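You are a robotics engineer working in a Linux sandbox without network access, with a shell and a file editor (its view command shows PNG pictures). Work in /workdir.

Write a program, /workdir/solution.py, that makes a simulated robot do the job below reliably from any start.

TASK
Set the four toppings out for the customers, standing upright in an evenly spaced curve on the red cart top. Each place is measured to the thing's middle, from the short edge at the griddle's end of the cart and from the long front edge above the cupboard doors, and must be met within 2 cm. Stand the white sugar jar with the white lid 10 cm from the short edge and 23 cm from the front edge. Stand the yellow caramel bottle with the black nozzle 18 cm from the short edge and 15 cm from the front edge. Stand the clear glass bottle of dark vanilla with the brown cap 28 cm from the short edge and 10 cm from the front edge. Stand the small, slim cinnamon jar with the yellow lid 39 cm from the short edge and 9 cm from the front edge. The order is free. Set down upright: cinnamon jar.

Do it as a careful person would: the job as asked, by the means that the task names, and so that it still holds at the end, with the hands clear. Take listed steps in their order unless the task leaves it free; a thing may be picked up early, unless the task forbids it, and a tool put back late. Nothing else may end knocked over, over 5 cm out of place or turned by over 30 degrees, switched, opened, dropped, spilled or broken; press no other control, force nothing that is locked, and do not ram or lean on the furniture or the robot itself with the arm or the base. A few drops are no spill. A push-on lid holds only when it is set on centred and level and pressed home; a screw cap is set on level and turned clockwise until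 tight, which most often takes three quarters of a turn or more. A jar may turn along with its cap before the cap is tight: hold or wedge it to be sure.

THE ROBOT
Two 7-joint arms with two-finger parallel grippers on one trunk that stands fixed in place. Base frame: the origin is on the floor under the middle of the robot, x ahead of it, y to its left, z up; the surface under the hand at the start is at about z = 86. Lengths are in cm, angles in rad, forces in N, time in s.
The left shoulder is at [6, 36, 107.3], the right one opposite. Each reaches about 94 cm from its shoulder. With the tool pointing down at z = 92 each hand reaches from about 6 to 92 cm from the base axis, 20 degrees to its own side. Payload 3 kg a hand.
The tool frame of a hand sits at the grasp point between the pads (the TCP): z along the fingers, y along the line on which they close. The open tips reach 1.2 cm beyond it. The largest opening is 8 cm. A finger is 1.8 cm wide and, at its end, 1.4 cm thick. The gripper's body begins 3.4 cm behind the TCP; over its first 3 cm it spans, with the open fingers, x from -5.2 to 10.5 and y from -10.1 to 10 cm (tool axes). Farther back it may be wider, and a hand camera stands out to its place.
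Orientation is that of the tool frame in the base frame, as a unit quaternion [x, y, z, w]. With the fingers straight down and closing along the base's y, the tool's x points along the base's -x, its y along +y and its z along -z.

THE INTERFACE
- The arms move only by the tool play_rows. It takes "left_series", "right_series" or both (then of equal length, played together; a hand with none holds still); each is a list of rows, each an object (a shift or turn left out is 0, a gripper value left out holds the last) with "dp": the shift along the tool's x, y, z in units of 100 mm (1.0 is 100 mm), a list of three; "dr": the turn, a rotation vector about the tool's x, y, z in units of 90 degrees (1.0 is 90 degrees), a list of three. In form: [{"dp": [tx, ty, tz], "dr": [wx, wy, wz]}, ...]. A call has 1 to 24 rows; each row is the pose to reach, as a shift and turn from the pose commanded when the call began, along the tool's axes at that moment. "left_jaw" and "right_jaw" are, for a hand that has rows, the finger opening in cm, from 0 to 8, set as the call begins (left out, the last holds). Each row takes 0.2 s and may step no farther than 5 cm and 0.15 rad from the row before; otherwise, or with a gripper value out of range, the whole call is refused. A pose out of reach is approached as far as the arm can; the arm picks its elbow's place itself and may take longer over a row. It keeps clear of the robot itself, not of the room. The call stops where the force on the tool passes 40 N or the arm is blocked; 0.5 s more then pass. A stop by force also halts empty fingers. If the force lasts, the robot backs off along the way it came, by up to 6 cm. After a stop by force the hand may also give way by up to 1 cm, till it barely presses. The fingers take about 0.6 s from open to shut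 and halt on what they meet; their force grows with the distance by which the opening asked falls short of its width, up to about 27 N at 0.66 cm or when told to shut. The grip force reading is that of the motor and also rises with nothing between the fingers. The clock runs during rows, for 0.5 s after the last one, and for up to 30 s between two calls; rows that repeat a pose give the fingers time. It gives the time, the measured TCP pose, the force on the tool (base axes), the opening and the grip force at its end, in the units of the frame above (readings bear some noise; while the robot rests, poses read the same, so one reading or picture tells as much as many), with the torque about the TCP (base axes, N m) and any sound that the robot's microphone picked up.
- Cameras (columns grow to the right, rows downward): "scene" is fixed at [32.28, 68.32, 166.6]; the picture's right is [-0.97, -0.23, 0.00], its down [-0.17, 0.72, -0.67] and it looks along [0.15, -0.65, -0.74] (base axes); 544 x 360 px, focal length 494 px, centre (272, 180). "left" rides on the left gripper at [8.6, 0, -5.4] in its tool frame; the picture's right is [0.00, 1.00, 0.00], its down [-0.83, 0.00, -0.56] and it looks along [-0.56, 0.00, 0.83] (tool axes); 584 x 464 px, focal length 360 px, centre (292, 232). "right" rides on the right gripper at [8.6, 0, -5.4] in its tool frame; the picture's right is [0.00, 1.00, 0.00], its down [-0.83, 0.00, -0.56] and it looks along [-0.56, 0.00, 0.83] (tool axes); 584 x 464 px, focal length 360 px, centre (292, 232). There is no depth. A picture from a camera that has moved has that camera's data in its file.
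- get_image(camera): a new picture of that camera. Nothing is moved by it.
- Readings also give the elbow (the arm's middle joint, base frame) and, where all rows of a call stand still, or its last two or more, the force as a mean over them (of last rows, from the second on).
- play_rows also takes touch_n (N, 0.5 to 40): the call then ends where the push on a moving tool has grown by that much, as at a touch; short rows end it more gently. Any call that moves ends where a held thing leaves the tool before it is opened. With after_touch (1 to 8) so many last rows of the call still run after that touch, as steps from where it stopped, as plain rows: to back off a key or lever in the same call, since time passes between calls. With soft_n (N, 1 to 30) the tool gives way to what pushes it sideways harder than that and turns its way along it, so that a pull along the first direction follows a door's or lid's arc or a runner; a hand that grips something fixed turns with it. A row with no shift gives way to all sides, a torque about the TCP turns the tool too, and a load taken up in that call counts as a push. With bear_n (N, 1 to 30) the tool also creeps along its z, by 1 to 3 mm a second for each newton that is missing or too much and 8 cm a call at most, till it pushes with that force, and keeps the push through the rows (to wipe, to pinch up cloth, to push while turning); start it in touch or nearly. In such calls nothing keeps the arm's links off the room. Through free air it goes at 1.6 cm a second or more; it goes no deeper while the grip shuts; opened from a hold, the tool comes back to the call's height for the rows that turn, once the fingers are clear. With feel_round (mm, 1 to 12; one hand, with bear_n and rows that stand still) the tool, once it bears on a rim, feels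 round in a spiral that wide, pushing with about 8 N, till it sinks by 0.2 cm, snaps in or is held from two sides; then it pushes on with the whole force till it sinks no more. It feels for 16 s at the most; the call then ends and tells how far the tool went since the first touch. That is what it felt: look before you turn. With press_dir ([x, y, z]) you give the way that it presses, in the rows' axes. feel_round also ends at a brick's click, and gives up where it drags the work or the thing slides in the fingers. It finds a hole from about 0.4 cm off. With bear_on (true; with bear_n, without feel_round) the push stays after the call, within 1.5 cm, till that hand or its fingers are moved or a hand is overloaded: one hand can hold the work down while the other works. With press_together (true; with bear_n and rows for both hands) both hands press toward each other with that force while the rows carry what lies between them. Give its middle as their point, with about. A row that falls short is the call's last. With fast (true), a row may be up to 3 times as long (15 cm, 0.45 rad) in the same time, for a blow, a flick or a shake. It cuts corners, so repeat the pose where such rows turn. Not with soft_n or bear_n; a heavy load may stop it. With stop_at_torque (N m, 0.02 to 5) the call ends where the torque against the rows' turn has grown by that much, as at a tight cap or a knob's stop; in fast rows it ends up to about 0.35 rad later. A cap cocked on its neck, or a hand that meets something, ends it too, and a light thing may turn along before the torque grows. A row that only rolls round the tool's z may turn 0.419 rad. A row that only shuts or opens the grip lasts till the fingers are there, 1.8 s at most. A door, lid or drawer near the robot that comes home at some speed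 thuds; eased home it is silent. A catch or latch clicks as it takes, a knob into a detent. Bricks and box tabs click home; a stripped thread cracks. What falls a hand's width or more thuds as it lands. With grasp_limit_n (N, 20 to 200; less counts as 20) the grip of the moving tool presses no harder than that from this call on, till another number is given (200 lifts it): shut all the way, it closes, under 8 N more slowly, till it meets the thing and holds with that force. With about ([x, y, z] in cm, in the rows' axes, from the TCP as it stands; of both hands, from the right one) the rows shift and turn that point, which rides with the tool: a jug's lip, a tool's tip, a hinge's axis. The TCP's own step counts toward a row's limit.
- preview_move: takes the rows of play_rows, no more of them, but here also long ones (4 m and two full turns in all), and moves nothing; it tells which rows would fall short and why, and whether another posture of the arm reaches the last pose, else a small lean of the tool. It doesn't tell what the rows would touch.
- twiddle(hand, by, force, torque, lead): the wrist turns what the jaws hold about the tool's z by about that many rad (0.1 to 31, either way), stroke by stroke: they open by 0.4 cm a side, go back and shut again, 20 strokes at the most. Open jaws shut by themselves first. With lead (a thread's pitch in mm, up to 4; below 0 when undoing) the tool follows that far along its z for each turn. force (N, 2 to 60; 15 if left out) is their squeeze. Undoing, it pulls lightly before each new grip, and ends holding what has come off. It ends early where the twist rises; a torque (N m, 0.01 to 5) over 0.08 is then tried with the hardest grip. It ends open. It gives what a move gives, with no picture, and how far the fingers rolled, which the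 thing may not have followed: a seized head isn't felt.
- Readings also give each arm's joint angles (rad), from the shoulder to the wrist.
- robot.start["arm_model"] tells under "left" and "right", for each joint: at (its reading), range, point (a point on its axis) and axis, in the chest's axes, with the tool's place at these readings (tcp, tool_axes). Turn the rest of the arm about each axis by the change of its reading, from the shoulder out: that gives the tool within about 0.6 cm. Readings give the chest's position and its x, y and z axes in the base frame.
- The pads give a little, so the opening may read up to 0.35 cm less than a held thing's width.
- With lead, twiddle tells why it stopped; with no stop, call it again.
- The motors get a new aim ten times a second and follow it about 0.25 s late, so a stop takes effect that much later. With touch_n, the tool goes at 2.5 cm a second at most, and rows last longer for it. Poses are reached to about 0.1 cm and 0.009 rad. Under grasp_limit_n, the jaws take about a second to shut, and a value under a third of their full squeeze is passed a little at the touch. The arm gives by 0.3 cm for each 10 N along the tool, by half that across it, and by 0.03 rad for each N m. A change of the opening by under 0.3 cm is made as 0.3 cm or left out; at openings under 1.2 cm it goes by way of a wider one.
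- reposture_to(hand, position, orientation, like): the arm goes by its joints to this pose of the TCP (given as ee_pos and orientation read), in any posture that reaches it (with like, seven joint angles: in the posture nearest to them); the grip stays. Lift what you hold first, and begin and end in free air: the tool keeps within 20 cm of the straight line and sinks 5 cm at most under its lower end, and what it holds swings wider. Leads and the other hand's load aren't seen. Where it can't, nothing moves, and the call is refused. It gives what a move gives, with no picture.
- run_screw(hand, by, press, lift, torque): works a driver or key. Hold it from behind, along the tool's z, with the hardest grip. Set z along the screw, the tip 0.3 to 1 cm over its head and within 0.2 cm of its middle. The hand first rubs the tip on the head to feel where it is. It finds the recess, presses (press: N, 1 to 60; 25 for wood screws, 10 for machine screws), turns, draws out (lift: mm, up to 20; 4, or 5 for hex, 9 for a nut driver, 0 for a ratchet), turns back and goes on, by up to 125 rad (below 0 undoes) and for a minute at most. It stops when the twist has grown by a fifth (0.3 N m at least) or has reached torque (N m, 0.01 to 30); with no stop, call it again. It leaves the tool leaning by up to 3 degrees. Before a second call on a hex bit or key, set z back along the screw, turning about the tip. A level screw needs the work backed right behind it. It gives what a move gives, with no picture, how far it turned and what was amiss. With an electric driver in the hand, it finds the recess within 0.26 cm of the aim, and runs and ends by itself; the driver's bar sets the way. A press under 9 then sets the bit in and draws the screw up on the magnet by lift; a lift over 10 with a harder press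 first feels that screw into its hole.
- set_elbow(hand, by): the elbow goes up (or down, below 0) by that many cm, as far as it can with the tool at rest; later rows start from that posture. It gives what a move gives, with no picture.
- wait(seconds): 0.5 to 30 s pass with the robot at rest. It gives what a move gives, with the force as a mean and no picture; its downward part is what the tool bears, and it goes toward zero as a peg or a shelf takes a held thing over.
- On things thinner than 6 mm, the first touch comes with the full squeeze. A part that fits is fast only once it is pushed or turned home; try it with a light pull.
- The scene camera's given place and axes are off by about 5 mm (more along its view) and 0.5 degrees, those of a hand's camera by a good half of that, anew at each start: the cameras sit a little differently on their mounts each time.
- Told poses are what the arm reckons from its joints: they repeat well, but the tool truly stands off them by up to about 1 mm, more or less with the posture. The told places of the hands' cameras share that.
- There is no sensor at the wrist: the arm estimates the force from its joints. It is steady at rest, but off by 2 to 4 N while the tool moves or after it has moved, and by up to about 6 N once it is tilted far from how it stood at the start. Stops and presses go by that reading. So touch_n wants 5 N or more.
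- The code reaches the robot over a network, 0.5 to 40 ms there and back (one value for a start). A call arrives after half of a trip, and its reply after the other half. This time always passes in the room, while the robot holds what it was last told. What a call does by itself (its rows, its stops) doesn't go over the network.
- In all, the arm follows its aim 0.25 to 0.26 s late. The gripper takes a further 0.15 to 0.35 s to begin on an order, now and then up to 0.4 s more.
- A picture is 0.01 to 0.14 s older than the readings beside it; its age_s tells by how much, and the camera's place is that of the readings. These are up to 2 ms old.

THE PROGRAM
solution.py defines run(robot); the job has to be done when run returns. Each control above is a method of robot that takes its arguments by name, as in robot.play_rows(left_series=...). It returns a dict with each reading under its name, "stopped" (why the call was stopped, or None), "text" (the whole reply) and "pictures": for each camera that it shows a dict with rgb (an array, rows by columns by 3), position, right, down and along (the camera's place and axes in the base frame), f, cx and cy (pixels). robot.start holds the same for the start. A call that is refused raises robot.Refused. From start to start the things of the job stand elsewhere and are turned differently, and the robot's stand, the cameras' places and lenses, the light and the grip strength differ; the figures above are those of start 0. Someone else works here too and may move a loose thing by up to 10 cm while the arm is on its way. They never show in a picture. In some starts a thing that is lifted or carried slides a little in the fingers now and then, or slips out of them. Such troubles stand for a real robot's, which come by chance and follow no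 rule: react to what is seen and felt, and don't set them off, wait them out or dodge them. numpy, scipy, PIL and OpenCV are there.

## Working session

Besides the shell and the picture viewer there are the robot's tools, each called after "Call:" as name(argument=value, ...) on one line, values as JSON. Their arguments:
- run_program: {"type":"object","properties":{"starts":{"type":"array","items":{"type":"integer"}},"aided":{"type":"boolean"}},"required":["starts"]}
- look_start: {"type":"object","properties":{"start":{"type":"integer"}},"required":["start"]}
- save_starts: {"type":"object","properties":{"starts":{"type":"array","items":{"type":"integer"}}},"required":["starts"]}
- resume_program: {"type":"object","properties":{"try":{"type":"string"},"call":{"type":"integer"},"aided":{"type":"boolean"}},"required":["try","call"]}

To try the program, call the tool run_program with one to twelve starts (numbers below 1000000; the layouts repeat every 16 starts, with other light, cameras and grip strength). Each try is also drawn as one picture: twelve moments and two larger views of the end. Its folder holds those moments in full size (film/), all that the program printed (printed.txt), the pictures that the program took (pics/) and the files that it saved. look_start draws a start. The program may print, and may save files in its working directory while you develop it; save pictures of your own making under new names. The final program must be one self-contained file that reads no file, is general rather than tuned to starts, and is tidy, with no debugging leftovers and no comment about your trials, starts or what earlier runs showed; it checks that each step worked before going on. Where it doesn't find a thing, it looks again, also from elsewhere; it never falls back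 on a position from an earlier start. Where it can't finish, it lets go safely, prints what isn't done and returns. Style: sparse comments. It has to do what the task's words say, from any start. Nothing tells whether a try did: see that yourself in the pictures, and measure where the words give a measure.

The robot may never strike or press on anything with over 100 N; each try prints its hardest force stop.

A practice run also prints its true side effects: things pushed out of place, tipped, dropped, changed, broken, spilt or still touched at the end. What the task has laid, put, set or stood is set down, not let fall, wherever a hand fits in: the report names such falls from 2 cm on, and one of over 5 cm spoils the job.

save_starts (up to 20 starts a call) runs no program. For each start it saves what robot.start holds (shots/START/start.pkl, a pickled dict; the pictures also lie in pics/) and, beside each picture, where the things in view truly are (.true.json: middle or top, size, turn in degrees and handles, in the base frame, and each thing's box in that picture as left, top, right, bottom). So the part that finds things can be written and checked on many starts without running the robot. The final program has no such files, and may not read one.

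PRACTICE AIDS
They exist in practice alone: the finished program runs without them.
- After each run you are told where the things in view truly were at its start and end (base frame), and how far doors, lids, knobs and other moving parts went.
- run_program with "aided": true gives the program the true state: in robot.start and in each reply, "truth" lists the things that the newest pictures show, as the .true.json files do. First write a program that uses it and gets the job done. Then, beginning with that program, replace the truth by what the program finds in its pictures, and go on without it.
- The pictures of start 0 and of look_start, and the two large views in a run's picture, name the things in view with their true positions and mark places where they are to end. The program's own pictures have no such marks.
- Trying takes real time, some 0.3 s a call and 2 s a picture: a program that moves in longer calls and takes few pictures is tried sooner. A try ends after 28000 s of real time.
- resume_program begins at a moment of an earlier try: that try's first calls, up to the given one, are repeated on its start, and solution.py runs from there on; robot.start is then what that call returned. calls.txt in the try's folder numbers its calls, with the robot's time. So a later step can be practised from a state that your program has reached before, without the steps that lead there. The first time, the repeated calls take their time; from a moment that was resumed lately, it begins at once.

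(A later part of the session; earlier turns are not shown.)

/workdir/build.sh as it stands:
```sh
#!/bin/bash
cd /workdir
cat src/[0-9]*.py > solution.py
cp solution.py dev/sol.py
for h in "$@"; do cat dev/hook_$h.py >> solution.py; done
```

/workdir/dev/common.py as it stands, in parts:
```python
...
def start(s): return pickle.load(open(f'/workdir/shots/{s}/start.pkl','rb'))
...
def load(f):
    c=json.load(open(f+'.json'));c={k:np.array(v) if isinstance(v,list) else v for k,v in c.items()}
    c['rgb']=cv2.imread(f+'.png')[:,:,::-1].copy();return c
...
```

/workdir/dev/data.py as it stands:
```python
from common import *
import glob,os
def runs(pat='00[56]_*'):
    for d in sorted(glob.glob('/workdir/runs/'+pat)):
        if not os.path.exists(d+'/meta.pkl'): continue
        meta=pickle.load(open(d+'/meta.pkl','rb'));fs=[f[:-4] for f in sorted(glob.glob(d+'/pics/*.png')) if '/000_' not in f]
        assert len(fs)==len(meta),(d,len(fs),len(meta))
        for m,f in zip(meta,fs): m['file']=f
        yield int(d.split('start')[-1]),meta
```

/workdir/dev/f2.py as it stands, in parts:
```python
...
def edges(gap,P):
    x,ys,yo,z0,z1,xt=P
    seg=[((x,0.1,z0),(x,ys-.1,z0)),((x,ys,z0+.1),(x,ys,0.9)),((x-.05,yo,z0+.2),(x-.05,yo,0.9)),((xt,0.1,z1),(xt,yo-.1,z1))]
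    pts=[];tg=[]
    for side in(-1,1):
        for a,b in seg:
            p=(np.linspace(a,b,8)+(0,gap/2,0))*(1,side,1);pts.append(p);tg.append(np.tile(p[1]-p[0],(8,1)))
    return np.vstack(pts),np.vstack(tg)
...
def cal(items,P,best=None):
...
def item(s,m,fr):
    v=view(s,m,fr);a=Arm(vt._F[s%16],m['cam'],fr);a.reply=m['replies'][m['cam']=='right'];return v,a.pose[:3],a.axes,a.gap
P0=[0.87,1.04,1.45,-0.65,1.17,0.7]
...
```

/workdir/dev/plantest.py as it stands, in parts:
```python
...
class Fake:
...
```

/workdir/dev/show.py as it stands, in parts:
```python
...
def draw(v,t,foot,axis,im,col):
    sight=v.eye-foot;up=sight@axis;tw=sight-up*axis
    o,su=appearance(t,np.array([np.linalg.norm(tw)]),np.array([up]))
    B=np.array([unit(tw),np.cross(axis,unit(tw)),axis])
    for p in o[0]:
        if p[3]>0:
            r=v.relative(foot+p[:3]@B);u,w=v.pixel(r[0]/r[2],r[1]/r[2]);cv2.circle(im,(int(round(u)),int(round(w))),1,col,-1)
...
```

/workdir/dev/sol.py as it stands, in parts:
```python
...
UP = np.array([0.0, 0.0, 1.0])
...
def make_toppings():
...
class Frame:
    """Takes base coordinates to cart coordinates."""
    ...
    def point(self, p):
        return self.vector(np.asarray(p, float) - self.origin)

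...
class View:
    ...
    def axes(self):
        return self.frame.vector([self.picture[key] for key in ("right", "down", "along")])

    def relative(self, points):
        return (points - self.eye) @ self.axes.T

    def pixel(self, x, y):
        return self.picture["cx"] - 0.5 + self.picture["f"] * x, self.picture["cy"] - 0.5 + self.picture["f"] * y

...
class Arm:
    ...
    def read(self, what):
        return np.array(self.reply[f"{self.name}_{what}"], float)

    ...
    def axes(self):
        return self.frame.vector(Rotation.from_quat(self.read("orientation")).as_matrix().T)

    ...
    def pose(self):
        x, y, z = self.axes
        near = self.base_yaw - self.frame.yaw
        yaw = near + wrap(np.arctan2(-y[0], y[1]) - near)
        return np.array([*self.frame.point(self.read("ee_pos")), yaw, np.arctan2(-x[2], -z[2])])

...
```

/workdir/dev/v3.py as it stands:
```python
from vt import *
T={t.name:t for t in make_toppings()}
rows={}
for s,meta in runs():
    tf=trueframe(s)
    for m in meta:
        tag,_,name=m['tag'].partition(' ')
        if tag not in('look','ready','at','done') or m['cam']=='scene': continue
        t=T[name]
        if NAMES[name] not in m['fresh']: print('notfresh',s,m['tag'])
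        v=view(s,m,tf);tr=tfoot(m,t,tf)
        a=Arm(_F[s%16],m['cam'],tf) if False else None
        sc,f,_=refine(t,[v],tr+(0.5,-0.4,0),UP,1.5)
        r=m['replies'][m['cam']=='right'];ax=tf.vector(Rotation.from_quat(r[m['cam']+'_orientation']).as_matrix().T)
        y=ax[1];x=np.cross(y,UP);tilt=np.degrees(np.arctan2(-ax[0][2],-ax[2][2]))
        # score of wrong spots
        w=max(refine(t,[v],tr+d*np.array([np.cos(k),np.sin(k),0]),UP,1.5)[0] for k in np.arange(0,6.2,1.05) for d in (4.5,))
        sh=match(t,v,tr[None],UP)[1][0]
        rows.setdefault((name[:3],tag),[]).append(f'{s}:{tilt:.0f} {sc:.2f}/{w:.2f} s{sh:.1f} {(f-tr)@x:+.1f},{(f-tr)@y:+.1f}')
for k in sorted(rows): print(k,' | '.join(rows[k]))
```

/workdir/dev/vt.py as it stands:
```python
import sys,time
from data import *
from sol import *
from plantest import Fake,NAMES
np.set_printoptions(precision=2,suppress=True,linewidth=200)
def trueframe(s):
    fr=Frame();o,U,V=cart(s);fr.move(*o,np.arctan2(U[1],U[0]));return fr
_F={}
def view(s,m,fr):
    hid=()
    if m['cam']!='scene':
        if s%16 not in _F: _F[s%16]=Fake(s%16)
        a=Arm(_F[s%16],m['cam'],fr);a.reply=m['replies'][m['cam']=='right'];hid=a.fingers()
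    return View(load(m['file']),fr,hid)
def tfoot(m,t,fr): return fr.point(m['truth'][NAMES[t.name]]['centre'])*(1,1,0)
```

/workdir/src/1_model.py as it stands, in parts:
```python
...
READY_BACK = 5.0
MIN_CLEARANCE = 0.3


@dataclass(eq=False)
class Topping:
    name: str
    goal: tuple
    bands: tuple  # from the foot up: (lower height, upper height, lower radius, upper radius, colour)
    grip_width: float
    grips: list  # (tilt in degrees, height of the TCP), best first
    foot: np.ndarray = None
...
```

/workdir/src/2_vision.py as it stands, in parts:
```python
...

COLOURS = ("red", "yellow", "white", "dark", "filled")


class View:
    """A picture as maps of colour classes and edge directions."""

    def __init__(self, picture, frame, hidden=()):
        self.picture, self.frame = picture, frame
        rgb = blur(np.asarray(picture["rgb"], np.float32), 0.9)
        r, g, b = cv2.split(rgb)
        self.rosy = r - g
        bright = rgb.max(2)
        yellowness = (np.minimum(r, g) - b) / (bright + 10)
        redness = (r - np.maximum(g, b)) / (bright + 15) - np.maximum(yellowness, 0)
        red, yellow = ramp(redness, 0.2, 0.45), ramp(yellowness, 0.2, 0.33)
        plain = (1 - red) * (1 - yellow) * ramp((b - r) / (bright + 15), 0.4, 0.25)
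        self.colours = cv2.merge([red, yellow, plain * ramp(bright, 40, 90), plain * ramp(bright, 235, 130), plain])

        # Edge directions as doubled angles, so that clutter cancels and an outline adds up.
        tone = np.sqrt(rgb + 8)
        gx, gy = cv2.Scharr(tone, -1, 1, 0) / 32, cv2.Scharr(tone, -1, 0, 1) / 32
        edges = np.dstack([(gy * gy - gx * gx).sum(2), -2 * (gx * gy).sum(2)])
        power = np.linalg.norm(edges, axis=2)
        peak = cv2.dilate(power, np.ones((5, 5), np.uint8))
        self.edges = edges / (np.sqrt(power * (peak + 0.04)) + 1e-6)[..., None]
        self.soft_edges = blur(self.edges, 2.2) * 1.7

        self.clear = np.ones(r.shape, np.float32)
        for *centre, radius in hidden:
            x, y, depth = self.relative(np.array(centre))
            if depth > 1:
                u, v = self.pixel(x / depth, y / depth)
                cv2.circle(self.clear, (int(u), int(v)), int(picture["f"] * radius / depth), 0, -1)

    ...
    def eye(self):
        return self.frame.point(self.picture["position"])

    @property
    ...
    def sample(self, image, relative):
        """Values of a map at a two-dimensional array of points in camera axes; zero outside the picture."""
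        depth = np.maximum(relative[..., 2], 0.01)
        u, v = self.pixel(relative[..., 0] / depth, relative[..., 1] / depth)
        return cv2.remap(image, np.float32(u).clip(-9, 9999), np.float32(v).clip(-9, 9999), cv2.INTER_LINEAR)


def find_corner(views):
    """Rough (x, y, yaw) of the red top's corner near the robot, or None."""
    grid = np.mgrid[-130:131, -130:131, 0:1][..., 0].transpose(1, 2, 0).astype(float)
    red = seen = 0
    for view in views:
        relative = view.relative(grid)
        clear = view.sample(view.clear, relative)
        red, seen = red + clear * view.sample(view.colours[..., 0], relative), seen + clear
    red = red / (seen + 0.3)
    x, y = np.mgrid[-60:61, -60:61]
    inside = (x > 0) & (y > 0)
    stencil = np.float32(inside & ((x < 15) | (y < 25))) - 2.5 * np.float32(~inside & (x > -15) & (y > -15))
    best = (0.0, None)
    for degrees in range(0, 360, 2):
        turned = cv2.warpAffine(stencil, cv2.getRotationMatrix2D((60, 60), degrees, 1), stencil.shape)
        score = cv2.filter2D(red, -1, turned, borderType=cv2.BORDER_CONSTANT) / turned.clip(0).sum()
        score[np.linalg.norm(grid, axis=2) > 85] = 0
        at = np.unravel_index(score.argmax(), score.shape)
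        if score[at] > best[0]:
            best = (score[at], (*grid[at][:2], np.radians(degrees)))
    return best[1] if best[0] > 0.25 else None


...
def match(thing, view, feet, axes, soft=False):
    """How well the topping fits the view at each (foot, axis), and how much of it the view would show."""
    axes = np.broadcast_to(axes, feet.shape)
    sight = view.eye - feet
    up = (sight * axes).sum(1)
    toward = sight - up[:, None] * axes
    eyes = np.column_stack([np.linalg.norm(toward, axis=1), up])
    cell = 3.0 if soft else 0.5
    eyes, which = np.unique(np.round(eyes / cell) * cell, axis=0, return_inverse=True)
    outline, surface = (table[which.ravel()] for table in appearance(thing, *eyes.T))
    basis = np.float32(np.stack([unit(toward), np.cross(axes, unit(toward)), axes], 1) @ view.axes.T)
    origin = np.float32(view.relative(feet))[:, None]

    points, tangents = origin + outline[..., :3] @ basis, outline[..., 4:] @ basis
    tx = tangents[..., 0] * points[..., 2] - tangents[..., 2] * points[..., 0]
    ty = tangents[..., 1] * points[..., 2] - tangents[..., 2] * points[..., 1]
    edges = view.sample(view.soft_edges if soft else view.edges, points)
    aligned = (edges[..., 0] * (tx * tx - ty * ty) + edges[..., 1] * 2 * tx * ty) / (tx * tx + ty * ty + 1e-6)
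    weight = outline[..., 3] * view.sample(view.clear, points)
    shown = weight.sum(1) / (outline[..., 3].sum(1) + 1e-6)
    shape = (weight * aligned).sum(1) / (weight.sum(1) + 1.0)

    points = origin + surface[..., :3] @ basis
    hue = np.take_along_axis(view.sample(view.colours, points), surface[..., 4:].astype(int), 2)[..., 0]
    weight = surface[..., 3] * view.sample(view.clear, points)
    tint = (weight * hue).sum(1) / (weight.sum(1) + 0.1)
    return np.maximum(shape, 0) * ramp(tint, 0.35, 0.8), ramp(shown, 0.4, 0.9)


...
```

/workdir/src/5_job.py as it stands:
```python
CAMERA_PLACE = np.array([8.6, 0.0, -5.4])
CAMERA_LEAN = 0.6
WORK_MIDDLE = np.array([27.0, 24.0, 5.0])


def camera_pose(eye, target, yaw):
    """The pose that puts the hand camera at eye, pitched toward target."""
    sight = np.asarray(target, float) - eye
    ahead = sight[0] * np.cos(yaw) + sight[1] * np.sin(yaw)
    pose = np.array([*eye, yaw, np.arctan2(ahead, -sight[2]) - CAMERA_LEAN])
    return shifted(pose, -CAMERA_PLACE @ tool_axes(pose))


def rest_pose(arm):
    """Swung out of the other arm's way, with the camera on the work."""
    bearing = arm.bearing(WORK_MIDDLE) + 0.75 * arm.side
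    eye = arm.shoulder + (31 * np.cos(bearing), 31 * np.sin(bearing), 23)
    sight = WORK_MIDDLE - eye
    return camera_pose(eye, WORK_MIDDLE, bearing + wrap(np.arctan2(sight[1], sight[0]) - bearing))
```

```bash
cd /workdir/dev && sed -i 's/^P0=.*/P0=[0.87,0.97,1.46,-0.62,1.03,0.67]/; s/ys,0.9)/ys,0.65)/; s/yo,0.9)/yo,0.65)/' f2.py && time python f2.py
```

```text
0 l [-0.02  0.1   0.  ] 0.53 g8.0| [ 0.08  0.05 -0.02] 0.63 g8.0| [ 0.1   0.05 -0.05] 0.63 g3.2| [-0.07  0.1  -0.02] 0.63 g3.2|
0 r [-0.1   0.35  0.35] 0.68 g8.0| [-0.32  0.33  0.38] 0.56 g8.0| [-0.22  0.38  0.43] 0.63 g2.8|
1 l [-0.2   0.2   0.43] 0.61 g8.0| [-0.02 -0.05 -0.05] 0.60 g8.0|
1 r [-0.2  -0.1  -0.07] 0.61 g8.0| [-0.15 -0.02 -0.05] 0.58 g8.0| [-0.2  -0.07 -0.05] 0.73 g3.8| [-0.22 -0.07 -0.07] 0.70 g3.2|
2 l [ 0.1  -0.07 -0.52] 0.73 g8.0| [ 0.   -0.05 -0.52] 0.57 g8.0| [-0.02 -0.05 -0.52] 0.73 g6.7|
2 r [-0.12 -0.3  -0.07] 0.74 g8.0| [ 0.   -0.22 -0.07] 0.63 g8.0| [ 0.   -0.27 -0.1 ] 0.68 g3.8| [-0.05 -0.27 -0.1 ] 0.69 g2.8|
19 l [ 0.28 -0.22  0.1 ] 0.70 g8.0| [ 0.25 -0.22  0.13] 0.63 g8.0| [ 0.23 -0.32  0.08] 0.73 g6.7| [ 0.1  -0.27  0.13] 0.69 g3.9|
19 r [ 0.28 -0.05 -0.1 ] 0.71 g8.0| [ 0.33  0.05 -0.05] 0.69 g8.0| [ 0.35 -0.35 -0.92] 0.52 g0.0| [ 0.35  0.03 -0.1 ] 0.74 g2.8|
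20 l [-0.15 -0.05  0.13] 0.54 g8.0| [-0.15  0.08  0.1 ] 0.64 g8.0| [-0.1   0.03  0.15] 0.73 g3.9| [-0.05  0.08  0.1 ] 0.72 g3.2|
20 r [0.18 0.03 0.48] 0.64 g8.0| [-0.07  0.    0.78] 0.57 g8.0| [ 0.18 -0.02  0.45] 0.68 g2.8| [0.13 0.   0.48] 0.65 g2.8|
22 l [0.1  0.15 0.38] 0.53 g8.0| [0.18 0.13 0.3 ] 0.60 g8.0| [0.15 0.15 0.25] 0.51 g3.9| [0.13 0.18 0.3 ] 0.58 g2.8|
22 r [ 0.3  -0.15  0.38] 0.68 g8.0| [ 0.2  -0.1   0.45] 0.63 g8.0|
23 l [-0.12 -0.1   0.2 ] 0.70 g8.0| [-0.17 -0.02  0.25] 0.57 g8.0| [-0.1   0.05  0.2 ] 0.68 g3.2| [-0.15 -0.02  0.18] 0.72 g6.5|
23 r [-0.15 -0.02 -0.15] 0.75 g8.0| [-0.02 -0.07 -0.4 ] 0.66 g8.0| [-0.1  -0.1  -0.27] 0.68 g3.8| [-0.1  -0.07 -0.37] 0.74 g2.8|
25 l [-0.2   0.15  0.  ] 0.70 g8.0| [-0.2   0.2   0.05] 0.73 g8.0| [-0.4   0.13  0.  ] 0.64 g3.2| [-0.25  0.03  0.03] 0.66 g6.6|
25 r [ 0.18  0.25 -0.17] 0.76 g8.0| [ 0.03  0.25 -0.07] 0.67 g8.0| [ 0.08  0.2  -0.17] 0.58 g3.8| [ 0.13  0.15 -0.27] 0.64 g2.8|
27 l [-0.1  -0.07  0.48] 0.55 g8.0| [-0.12 -0.12  0.45] 0.67 g8.0| [-0.1  -0.12  0.35] 0.57 g3.9| [-0.05  0.05  0.53] 0.64 g3.2|
27 r [ 0.2  -0.12  0.03] 0.60 g8.0| [0.45 0.05 0.15] 0.60 g8.0| [ 0.15 -0.12 -0.05] 0.62 g2.8|
30 l [ 0.03 -0.37  0.08] 0.58 g8.0| [-0.05 -0.3   0.08] 0.56 g8.0| [-0.05 -0.27  0.13] 0.59 g3.2| [-0.07 -0.22  0.13] 0.68 g6.5|
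30 r [ 0.05 -0.37  0.3 ] 0.75 g8.0| [ 0.28 -0.4   0.23] 0.61 g8.0| [ 0.08 -0.42  0.23] 0.68 g2.8| [ 0.13 -0.42  0.23] 0.71 g3.8|
real	0m7.711s
user	0m7.246s
sys	0m0.969s
```

```bash
cd /workdir/dev && cat > f3.py <<'E'
from f2 import *
ims=[]
for s,meta in runs():
    if s not in (27,20): continue
    fr=Frame()
    for m in [m for m in meta if m['cam']=='right'][:2]:
        it=item(s,m,fr);v,pos,ax,gap=it;c=cal([it],P0)
        im=(255*(v.picture['rgb'][:,:,::-1]/255)**0.7).astype('uint8');im=cv2.resize(im,None,fx=3,fy=3,interpolation=cv2.INTER_CUBIC)
        r=v.relative(pos+edges(gap,P0)[0]@ax)-c[0];u,w=v.pixel(r[:,0]/r[:,2],r[:,1]/r[:,2])
        for a,b in zip(u,w): cv2.circle(im,(int(a*3+1.5),int(b*3+1.5)),2,(0,255,0),-1)
        print(c,(v.eye-pos)@ax.T,v.axes@ax.T,v.picture.get('age_s'))
        ims.append(im[3*320:3*440,60:-60])
cv2.imwrite('o.png',np.vstack(ims))
E
python f3.py
```

```text
(array([0.18, 0.03, 0.48]), np.float64(0.6436312063043427)) [ 8.72  0.14 -5.45] [[-0.    1.    0.  ]
 [-0.83 -0.   -0.56]
 [-0.56 -0.    0.83]] 0.116
(array([-0.07,  0.  ,  0.78]), np.float64(0.5735452547562194)) [ 8.52  0.14 -5.48] [[ 0.    1.    0.  ]
 [-0.83  0.   -0.56]
 [-0.56  0.    0.83]] 0.121
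(array([ 0.2 , -0.12,  0.03]), np.float64(0.5975331275843381)) [ 8.45 -0.03 -5.57] [[-0.    1.   -0.  ]
 [-0.83 -0.   -0.56]
 [-0.56  0.    0.83]] 0.134
(array([0.45, 0.05, 0.15]), np.float64(0.5975946518784149)) [ 8.63 -0.21 -5.53] [[-0.    1.    0.  ]
 [-0.83 -0.   -0.56]
 [-0.56 -0.    0.83]] 0.127
```

View /workdir/dev/o.png

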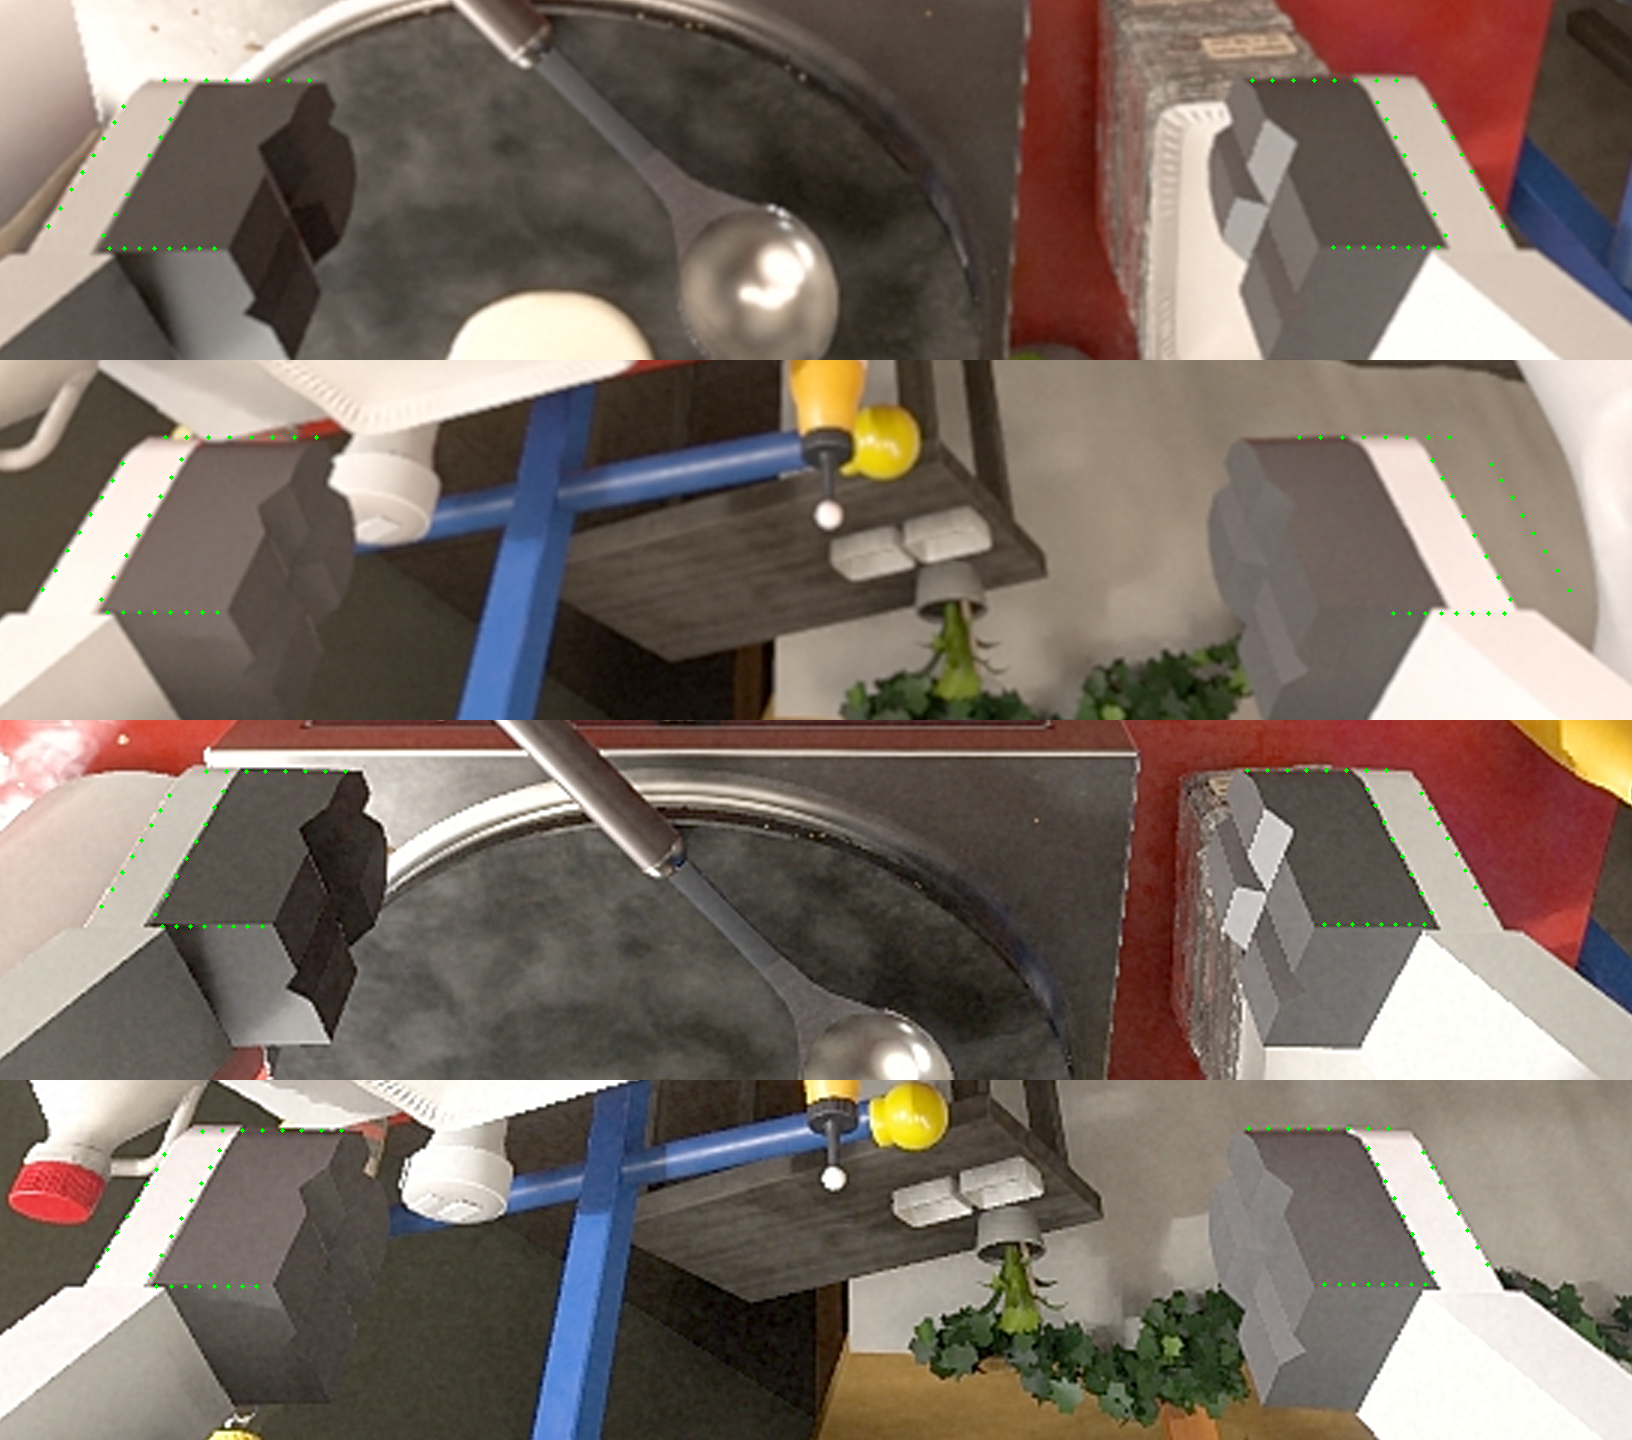

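```bash
cd /workdir/dev && cat ../runs/006_start20/pics/004_right.json; echo; python - <<'E'
from vt import *
for s in range(0,16,2):
    st=start(s);fr=Frame()
    for c in('left','right'):
        a=Arm(Fake(s),c,fr);p=st['pictures'][c]
        print(s,(fr.point(p['position'])-a.pose[:3])@a.axes.T,np.round(np.array(p['along'])@a.axes.T,4).tolist(),end=' ')
    print()
for s,meta in runs('006_start20'):
    fr=Frame()
    for m in meta[:24]:
        if m['cam']=='scene': continue
        a=Arm(Fake(s%16),m['cam'],fr);a.reply=m['replies'][m['cam']=='right'];p=load(m['file'])
        print(m['tag'],m['cam'],(fr.point(p['position'])-a.pose[:3])@a.axes.T,np.round(np.array(p['along'])@a.axes.T,4).tolist())
E
```

```text
{"position": [29.3, -21.86, 142.73], "right": [0.0007, 1.0, -0.0003], "down": [0.9557, -0.0006, 0.2945], "along": [0.2945, -0.0005, -0.9557], "f": 359.9, "cx": 292.0, "cy": 232.0, "age_s": 0.116}
0 [ 8.75  0.01 -5.42] [-0.5627, 0.0001, 0.8267] 0 [ 8.79 -0.1  -5.48] [-0.5623, 0.0006, 0.8269] 
2 [ 8.55 -0.04 -5.44] [-0.5626, 0.0006, 0.8268] 2 [ 8.47  0.03 -5.46] [-0.5619, -0.0003, 0.8272] 
4 [ 8.61 -0.1  -5.46] [-0.5622, 0.0006, 0.827] 4 [ 8.42 -0.14 -5.49] [-0.5633, 0.0009, 0.8262] 
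6 [ 8.53  0.05 -5.47] [-0.5636, 0.001, 0.8261] 6 [ 8.59  0.17 -5.5 ] [-0.5631, 0.0005, 0.8264] 
8 [ 8.56  0.09 -5.49] [-0.5632, 0.0011, 0.8263] 8 [ 8.58  0.16 -5.51] [-0.564, 0.0007, 0.8257] 
10 [ 8.57 -0.07 -5.43] [-0.5617, 0.0016, 0.8274] 10 [ 8.46 -0.01 -5.46] [-0.5618, 0.0013, 0.8273] 
12 [ 8.5   0.02 -5.44] [-0.5624, 0.0006, 0.8269] 12 [ 8.52  0.15 -5.45] [-0.5622, 0.0003, 0.827] 
14 [ 8.56 -0.08 -5.45] [-0.5607, 0.0019, 0.828] 14 [ 8.46 -0.04 -5.51] [-0.5614, -0.0003, 0.8275] 
first left [ 8.55  0.09 -5.54] [-0.5565, 0.0002, 0.8308]
first right [ 8.72  0.14 -5.45] [-0.5614, -0.0005, 0.8276]
corner left [ 8.71  0.08 -5.4 ] [-0.5633, 0.0013, 0.8262]
survey left [ 8.69  0.03 -5.46] [-0.5629, -0.0004, 0.8265]
survey right [ 8.52  0.14 -5.48] [-0.5603, 0.0001, 0.8282]
look vanilla bottle right [ 8.62  0.17 -5.46] [-0.5617, 0.0005, 0.8273]
ready vanilla bottle right [ 8.68  0.17 -5.49] [-0.5613, -0.0002, 0.8276]
at vanilla bottle right [ 8.65  0.15 -5.46] [-0.5616, 0.0004, 0.8273]
shut vanilla bottle right [ 8.64  0.16 -5.47] [-0.5611, -0.001, 0.8277]
lift vanilla bottle right [ 8.67  0.15 -5.46] [-0.5613, 0.0, 0.8276]
over vanilla bottle right [ 8.7   0.14 -5.46] [-0.5618, -0.0001, 0.8273]
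down vanilla bottle right [ 8.73  0.15 -5.47] [-0.5624, 0.0003, 0.8268]
done vanilla bottle right [ 8.71  0.14 -5.42] [-0.5632, -0.0001, 0.8263]
survey left [ 8.66  0.   -5.48] [-0.5601, 0.0027, 0.8284]
survey right [ 8.53  0.15 -5.45] [-0.5629, 0.0001, 0.8265]
look cinnamon jar left [ 8.69  0.05 -5.45] [-0.5629, 0.0, 0.8264]
ready cinnamon jar left [ 8.69  0.05 -5.45] [-0.5625, -0.0001, 0.8268]
at cinnamon jar left [ 8.68  0.03 -5.47] [-0.5614, 0.0016, 0.8276]
shut cinnamon jar left [ 8.68  0.03 -5.47] [-0.5615, 0.0012, 0.8276]
```

```bash
cd /workdir && python - <<'E'
import re
p='src/2_vision.py';s=open(p).read()
s=s.replace('''COLOURS = ("red", "yellow", "white", "dark", "filled")

''','')
s=s.replace('''

class View:''','''
class View:''') if '\n\n\n\nclass View' in s else s
s=s.replace('''    def __init__(self, picture, frame, hidden=()):
        self.picture, self.frame = picture, frame
''','''    def __init__(self, picture, frame, hidden=(), mount=(0.0, 0.0, 0.0)):
        self.picture, self.frame, self.mount = picture, frame, np.array(mount)
''')
s=s.replace('''        bright = rgb.max(2)
''','''        self.bright = bright = rgb.max(2)
''')
s=s.replace('''        return self.frame.point(self.picture["position"])
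''','''        return self.frame.point(self.picture["position"]) + self.mount @ self.axes
''')
s=s.replace('''

def find_corner(views):''','''
    def alignment(self, points, tangents, soft):
        """From -1 to 1, how well the picture's edges run along tangents at points, both in camera axes."""
        tx = tangents[..., 0] * points[..., 2] - tangents[..., 2] * points[..., 0]
        ty = tangents[..., 1] * points[..., 2] - tangents[..., 2] * points[..., 1]
        edges = self.sample(self.soft_edges if soft else self.edges, points)
        return (edges[..., 0] * (tx * tx - ty * ty) + edges[..., 1] * 2 * tx * ty) / (tx * tx + ty * ty + 1e-6)


def find_mount(views, gap):
    """How far a hand camera sits off its told place, in its own axes, judged by where it sees the fingertips."""
    def seen(start, end):
        points = np.linspace(start, end, 8) + (0, gap / 2, 0)
        return (np.vstack([points, points * (1, -1, 1)]) - CAMERA_PLACE) @ CAMERA_AXES.T

    points = np.vstack([seen(a, b) for a, b in FINGERTIP_EDGES])
    tangents = np.vstack([seen(b, b) - seen(a, a) for a, b in FINGERTIP_EDGES])
    pad, shell = (seen(*np.add(FINGERTIP_EDGES[0], (0, step, 0))) for step in (-0.15, 0.15))
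    best = np.zeros(3)
    for span, count, soft in ((1.3, 27, True), (0.16, 17, False)):
        steps = np.linspace(-span, span, count)
        mounts = best + np.stack(np.meshgrid(steps, steps, steps), -1).reshape(-1, 1, 3)
        scores = 0
        for view in views:
            dark, light = (view.sample(view.bright, part - mounts) for part in (pad, shell))
            contrast = (light - dark) / (light + dark + 10)
            scores = scores + (view.alignment(points - mounts, tangents, soft).mean(1) + contrast.mean(1)) / len(views)
        best = mounts[scores.argmax(), 0]
    return best if scores.max() > 0.55 else np.zeros(3)


def find_corner(views):''')
s=s.replace('''    points, tangents = origin + outline[..., :3] @ basis, outline[..., 4:] @ basis
    tx = tangents[..., 0] * points[..., 2] - tangents[..., 2] * points[..., 0]
    ty = tangents[..., 1] * points[..., 2] - tangents[..., 2] * points[..., 1]
    edges = view.sample(view.soft_edges if soft else view.edges, points)
    aligned = (edges[..., 0] * (tx * tx - ty * ty) + edges[..., 1] * 2 * tx * ty) / (tx * tx + ty * ty + 1e-6)
''','''    points = origin + outline[..., :3] @ basis
    aligned = view.alignment(points, outline[..., 4:] @ basis, soft)
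''')
open(p,'w').write(s)
p='src/1_model.py';s=open(p).read()
s=s.replace('''MIN_CLEARANCE = 0.3
''','''MIN_CLEARANCE = 0.3
COLOURS = ("red", "yellow", "white", "dark", "filled")

# In the tool frame: the hand camera, and the edges it sees of a shut fingertip, the pad's seam first.
CAMERA_PLACE = np.array([8.6, 0.0, -5.46])
CAMERA_LEAN = 0.597
CAMERA_AXES = Rotation.from_euler("y", -CAMERA_LEAN).apply([(0, 1, 0), (-1, 0, 0), (0, 0, 1)])
FINGERTIP_EDGES = (((0.87, 0.97, -0.5), (0.87, 0.97, 0.65)), ((0.82, 1.46, -0.4), (0.82, 1.46, 0.65)),
                   ((0.87, 0.1, -0.62), (0.87, 0.87, -0.62)), ((0.67, 0.1, 1.03), (0.67, 1.36, 1.03)))
''')
open(p,'w').write(s)
p='src/5_job.py';s=open(p).read()
s=s.replace('''CAMERA_PLACE = np.array([8.6, 0.0, -5.4])
CAMERA_LEAN = 0.6
''','')
open(p,'w').write(s)
p='dev/vt.py';s=open(p).read()
s=s.replace('''    return View(load(m['file']),fr,hid)''','''        d=m['file'].rsplit('/',1)[0];k=(d,m['cam'])
        if k not in _M: _M[k]=find_mount([View(load(f[:-4]),fr) for f in sorted(glob.glob(d+f"/*_{m['cam']}.png"))[:2]],8.0)
        return View(load(m['file']),fr,hid,_M[k])
    return View(load(m['file']),fr,hid)''').replace('_F={}','_F={};_M={}')
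open(p,'w').write(s)
E
./build.sh; sed -n 1,14p src/2_vision.py; cd dev; python - <<'E'
from vt import *
print(CAMERA_AXES)
for s,meta in runs():
    d=meta[0]['file'].rsplit('/',1)[0];fr=Frame()
    for c in('left','right'):
        vs=[View(load(f[:-4]),fr) for f in sorted(glob.glob(d+f"/*_{c}.png"))[:3]]
        print(s,c[0],find_mount(vs[:2],8),*[find_mount([v],8) for v in vs])
E
sed -i "s/rows.setdefault.*/rows.setdefault((name[:3],tag),[]).append((s,sc,w,(f-tr)@x,(f-tr)@y))/; s/^for k in sorted(rows).*/for k in sorted(rows): a=np.array(rows[k]);print(k,'sc',np.sort(a[:,1])[:3],'false',a[:,2].max().round(2),'x',a[:,3],'y',np.abs(a[:,4]).max().round(2))/" v3.py; python v3.py
```

```text
def ramp(value, low, high):
    return np.clip((value - low) / (high - low), 0, 1)


def blur(image, sigma):
    return cv2.GaussianBlur(image, (0, 0), sigma)


class View:
    """A picture as maps of colour classes and edge directions."""

    def __init__(self, picture, frame, hidden=(), mount=(0.0, 0.0, 0.0)):
        self.picture, self.frame, self.mount = picture, frame, np.array(mount)
        rgb = blur(np.asarray(picture["rgb"], np.float32), 0.9)
[[ 0.    1.    0.  ]
 [-0.83  0.   -0.56]
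 [-0.56  0.    0.83]]
0 l [-0.02 -0.02 -0.04] [-0.02 -0.02 -0.04] [-0.02  0.   -0.02] [ 0.   -0.04 -0.04]
0 r [-0.24  0.2   0.26] [-0.24  0.2   0.26] [-0.22  0.2   0.28] [-0.24  0.2   0.28]
1 l [-0.04  0.    0.  ] [-0.04  0.    0.  ] [-0.04  0.    0.02] [-0.04  0.    0.  ]
1 r [-0.3  -0.02 -0.1 ] [-0.3  -0.02 -0.1 ] [-0.3  -0.02 -0.1 ] [-0.3   0.   -0.08]
2 l [ 0.04 -0.04 -0.52] [ 0.04 -0.04 -0.52] [ 0.04 -0.04 -0.52] [ 0.04 -0.04 -0.54]
2 r [-0.1  -0.18 -0.06] [-0.1  -0.18 -0.06] [-0.1  -0.18 -0.06] [-0.1  -0.18 -0.04]
19 l [ 0.2  -0.24  0.1 ] [ 0.18 -0.24  0.1 ] [ 0.2  -0.24  0.1 ] [ 0.2  -0.24  0.1 ]
19 r [ 0.18  0.   -0.1 ] [ 0.16  0.   -0.1 ] [ 0.18  0.   -0.1 ] [ 0.18  0.   -0.1 ]
20 l [-0.04 -0.02  0.1 ] [-0.04 -0.02  0.1 ] [-0.04 -0.02  0.12] [-0.04 -0.02  0.12]
20 r [ 0.32 -0.08  0.42] [ 0.32 -0.08  0.42] [ 0.32 -0.08  0.44] [ 0.32 -0.08  0.42]
22 l [0.02 0.18 0.3 ] [0.04 0.18 0.32] [0.02 0.16 0.36] [0.04 0.18 0.28]
22 r [ 0.12 -0.06  0.42] [ 0.12 -0.06  0.42] [ 0.12 -0.04  0.42] [ 0.12 -0.04  0.42]
23 l [-0.08 -0.08  0.18] [-0.08 -0.08  0.18] [-0.08 -0.06  0.2 ] [-0.08 -0.06  0.16]
23 r [ 0.02 -0.04 -0.22] [ 0.02 -0.04 -0.22] [ 0.02 -0.04 -0.22] [ 0.   -0.06 -0.22]
25 l [-0.28  0.08 -0.02] [-0.28  0.08 -0.02] [-0.28  0.08 -0.02] [-0.28  0.08 -0.02]
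25 r [-0.04  0.12 -0.32] [-0.04  0.12 -0.32] [-0.04  0.12 -0.32] [-0.04  0.12 -0.28]
27 l [-0.14 -0.04  0.46] [-0.14 -0.04  0.46] [-0.14 -0.04  0.46] [-0.14 -0.02  0.46]
27 r [0.18 0.06 0.04] [0.18 0.06 0.04] [0.16 0.06 0.02] [0.18 0.06 0.04]
30 l [ 0.04 -0.26  0.12] [ 0.04 -0.26  0.12] [ 0.04 -0.26  0.12] [ 0.02 -0.24  0.18]
30 r [ 0.2  -0.28  0.26] [ 0.18 -0.28  0.28] [ 0.2  -0.26  0.28] [ 0.18 -0.28  0.28]
('car', 'at') sc [0.35 0.39 0.41] false 0.03 x [-0.07 -0.06  0.12 -0.01  0.04 -0.06 -0.01 -0.06  0.07  0.05  0.13] y 0.14
('car', 'done') sc [0.46 0.47 0.47] false 0.05 x [-0.08  0.09 -0.04 -0.03  0.05 -0.02 -0.02 -0.02  0.05  0.14] y 0.16
('car', 'look') sc [0.43 0.44 0.45] false 0.05 x [-0.02 -0.04  0.16 -0.03  0.06 -0.04 -0.03 -0.04  0.13  0.06  0.18] y 0.25
('car', 'ready') sc [0.58 0.6  0.6 ] false 0.05 x [-0.05 -0.06  0.08 -0.1   0.03  0.01 -0.06 -0.09  0.03  0.07  0.11] y 0.21
('cin', 'at') sc [0.23 0.28 0.37] false 0.22 x [ 0.18 -0.17 -0.05  0.75 -0.01  0.53  0.58  0.18  0.37  0.4   0.37] y 0.22
('cin', 'done') sc [0.45 0.48 0.5 ] false 0.22 x [-0.09  0.    0.07 -0.16 -0.33 -0.08 -0.08 -0.27 -0.17  0.17] y 0.33
('cin', 'look') sc [0.47 0.49 0.5 ] false 0.18 x [ 0.01 -0.1   0.12  0.12 -0.03 -0.07 -0.1  -0.09 -0.41 -0.11  0.26] y 0.22
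('cin', 'ready') sc [0.21 0.46 0.47] false 0.25 x [ 0.05 -0.05  0.05  0.15 -0.05  0.1  -0.03 -0.02 -0.33 -0.    0.36] y 0.14
('sug', 'at') sc [0.01 0.09 0.11] false 0.19 x [-0.01 -0.1   0.7   1.59  0.18  0.15  0.69  0.22 -0.28  1.82] y 1.64
('sug', 'done') sc [0.41 0.67 0.76] false 0.21 x [-0.18 -0.27  0.03  0.05 -0.3   0.06 -0.16  0.01 -0.   -0.18] y 0.2
('sug', 'look') sc [0.46 0.63 0.64] false 0.23 x [-0.15 -0.26 -0.01  0.13 -0.11  0.05 -0.08  0.04 -0.13 -0.1 ] y 0.23
('sug', 'ready') sc [0.38 0.44 0.44] false 0.22 x [-0.18 -0.19 -0.05  0.1  -0.01  0.02 -0.09 -0.03 -0.   -0.05] y 0.18
('van', 'at') sc [0.28 0.34 0.37] false 0.28 x [ 0.01  0.05  0.23  0.   -0.01 -0.1  -0.1   0.59  0.46  0.77  0.29  0.34  0.38] y 0.22
('van', 'done') sc [0.1  0.36 0.49] false 0.28 x [-0.19  0.18 -0.02 -0.11 -0.02  0.04  0.82 -0.07 -0.22  0.17  0.13  0.24] y 0.27
('van', 'look') sc [0.22 0.34 0.4 ] false 0.32 x [-0.22  0.19  0.03 -0.13 -0.03  0.13  0.   -0.03  0.07  1.08  0.34  0.09  0.24] y 0.27
('van', 'ready') sc [0.23 0.33 0.38] false 0.32 x [-0.2   0.09  0.29 -0.1  -0.07  0.07 -0.01 -0.03  0.5  -0.17  0.29  0.2   0.25] y 0.21
```

```bash
cd /workdir
cd dev && cat > prof.py <<'E'
from show import *
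# unwarp side views into profile plane
T={t.name:t for t in make_toppings()};ims=[]
for s,meta in runs():
    tf=trueframe(s)
    for m in meta:
        tag,_,name=m['tag'].partition(' ')
        if tag in ('at',) and name.startswith(sys.argv[1]) and m['cam']!='scene' and s in map(int,sys.argv[2].split(',')):
            v=view(s,m,tf);t=T[name];f=tfoot(m,t,tf)
            im=(255*(v.picture['rgb'][:,:,::-1]/255)**0.7).astype('uint8').copy();draw(v,t,f,UP,im,(0,255,0))
            ims.append(cv2.resize(im[:,160:430],None,fx=1.6,fy=1.6,interpolation=cv2.INTER_CUBIC))
cv2.imwrite(sys.argv[3],np.hstack(ims))
E
python prof.py van 22,23,25,27 a.png; python prof.py cin 2,20,22,25 b.png; python -c "
import cv2,numpy as np
cv2.imwrite('o.png',np.vstack([cv2.imread('a.png'),cv2.imread('b.png')]))"
```

```text
(no output)
```

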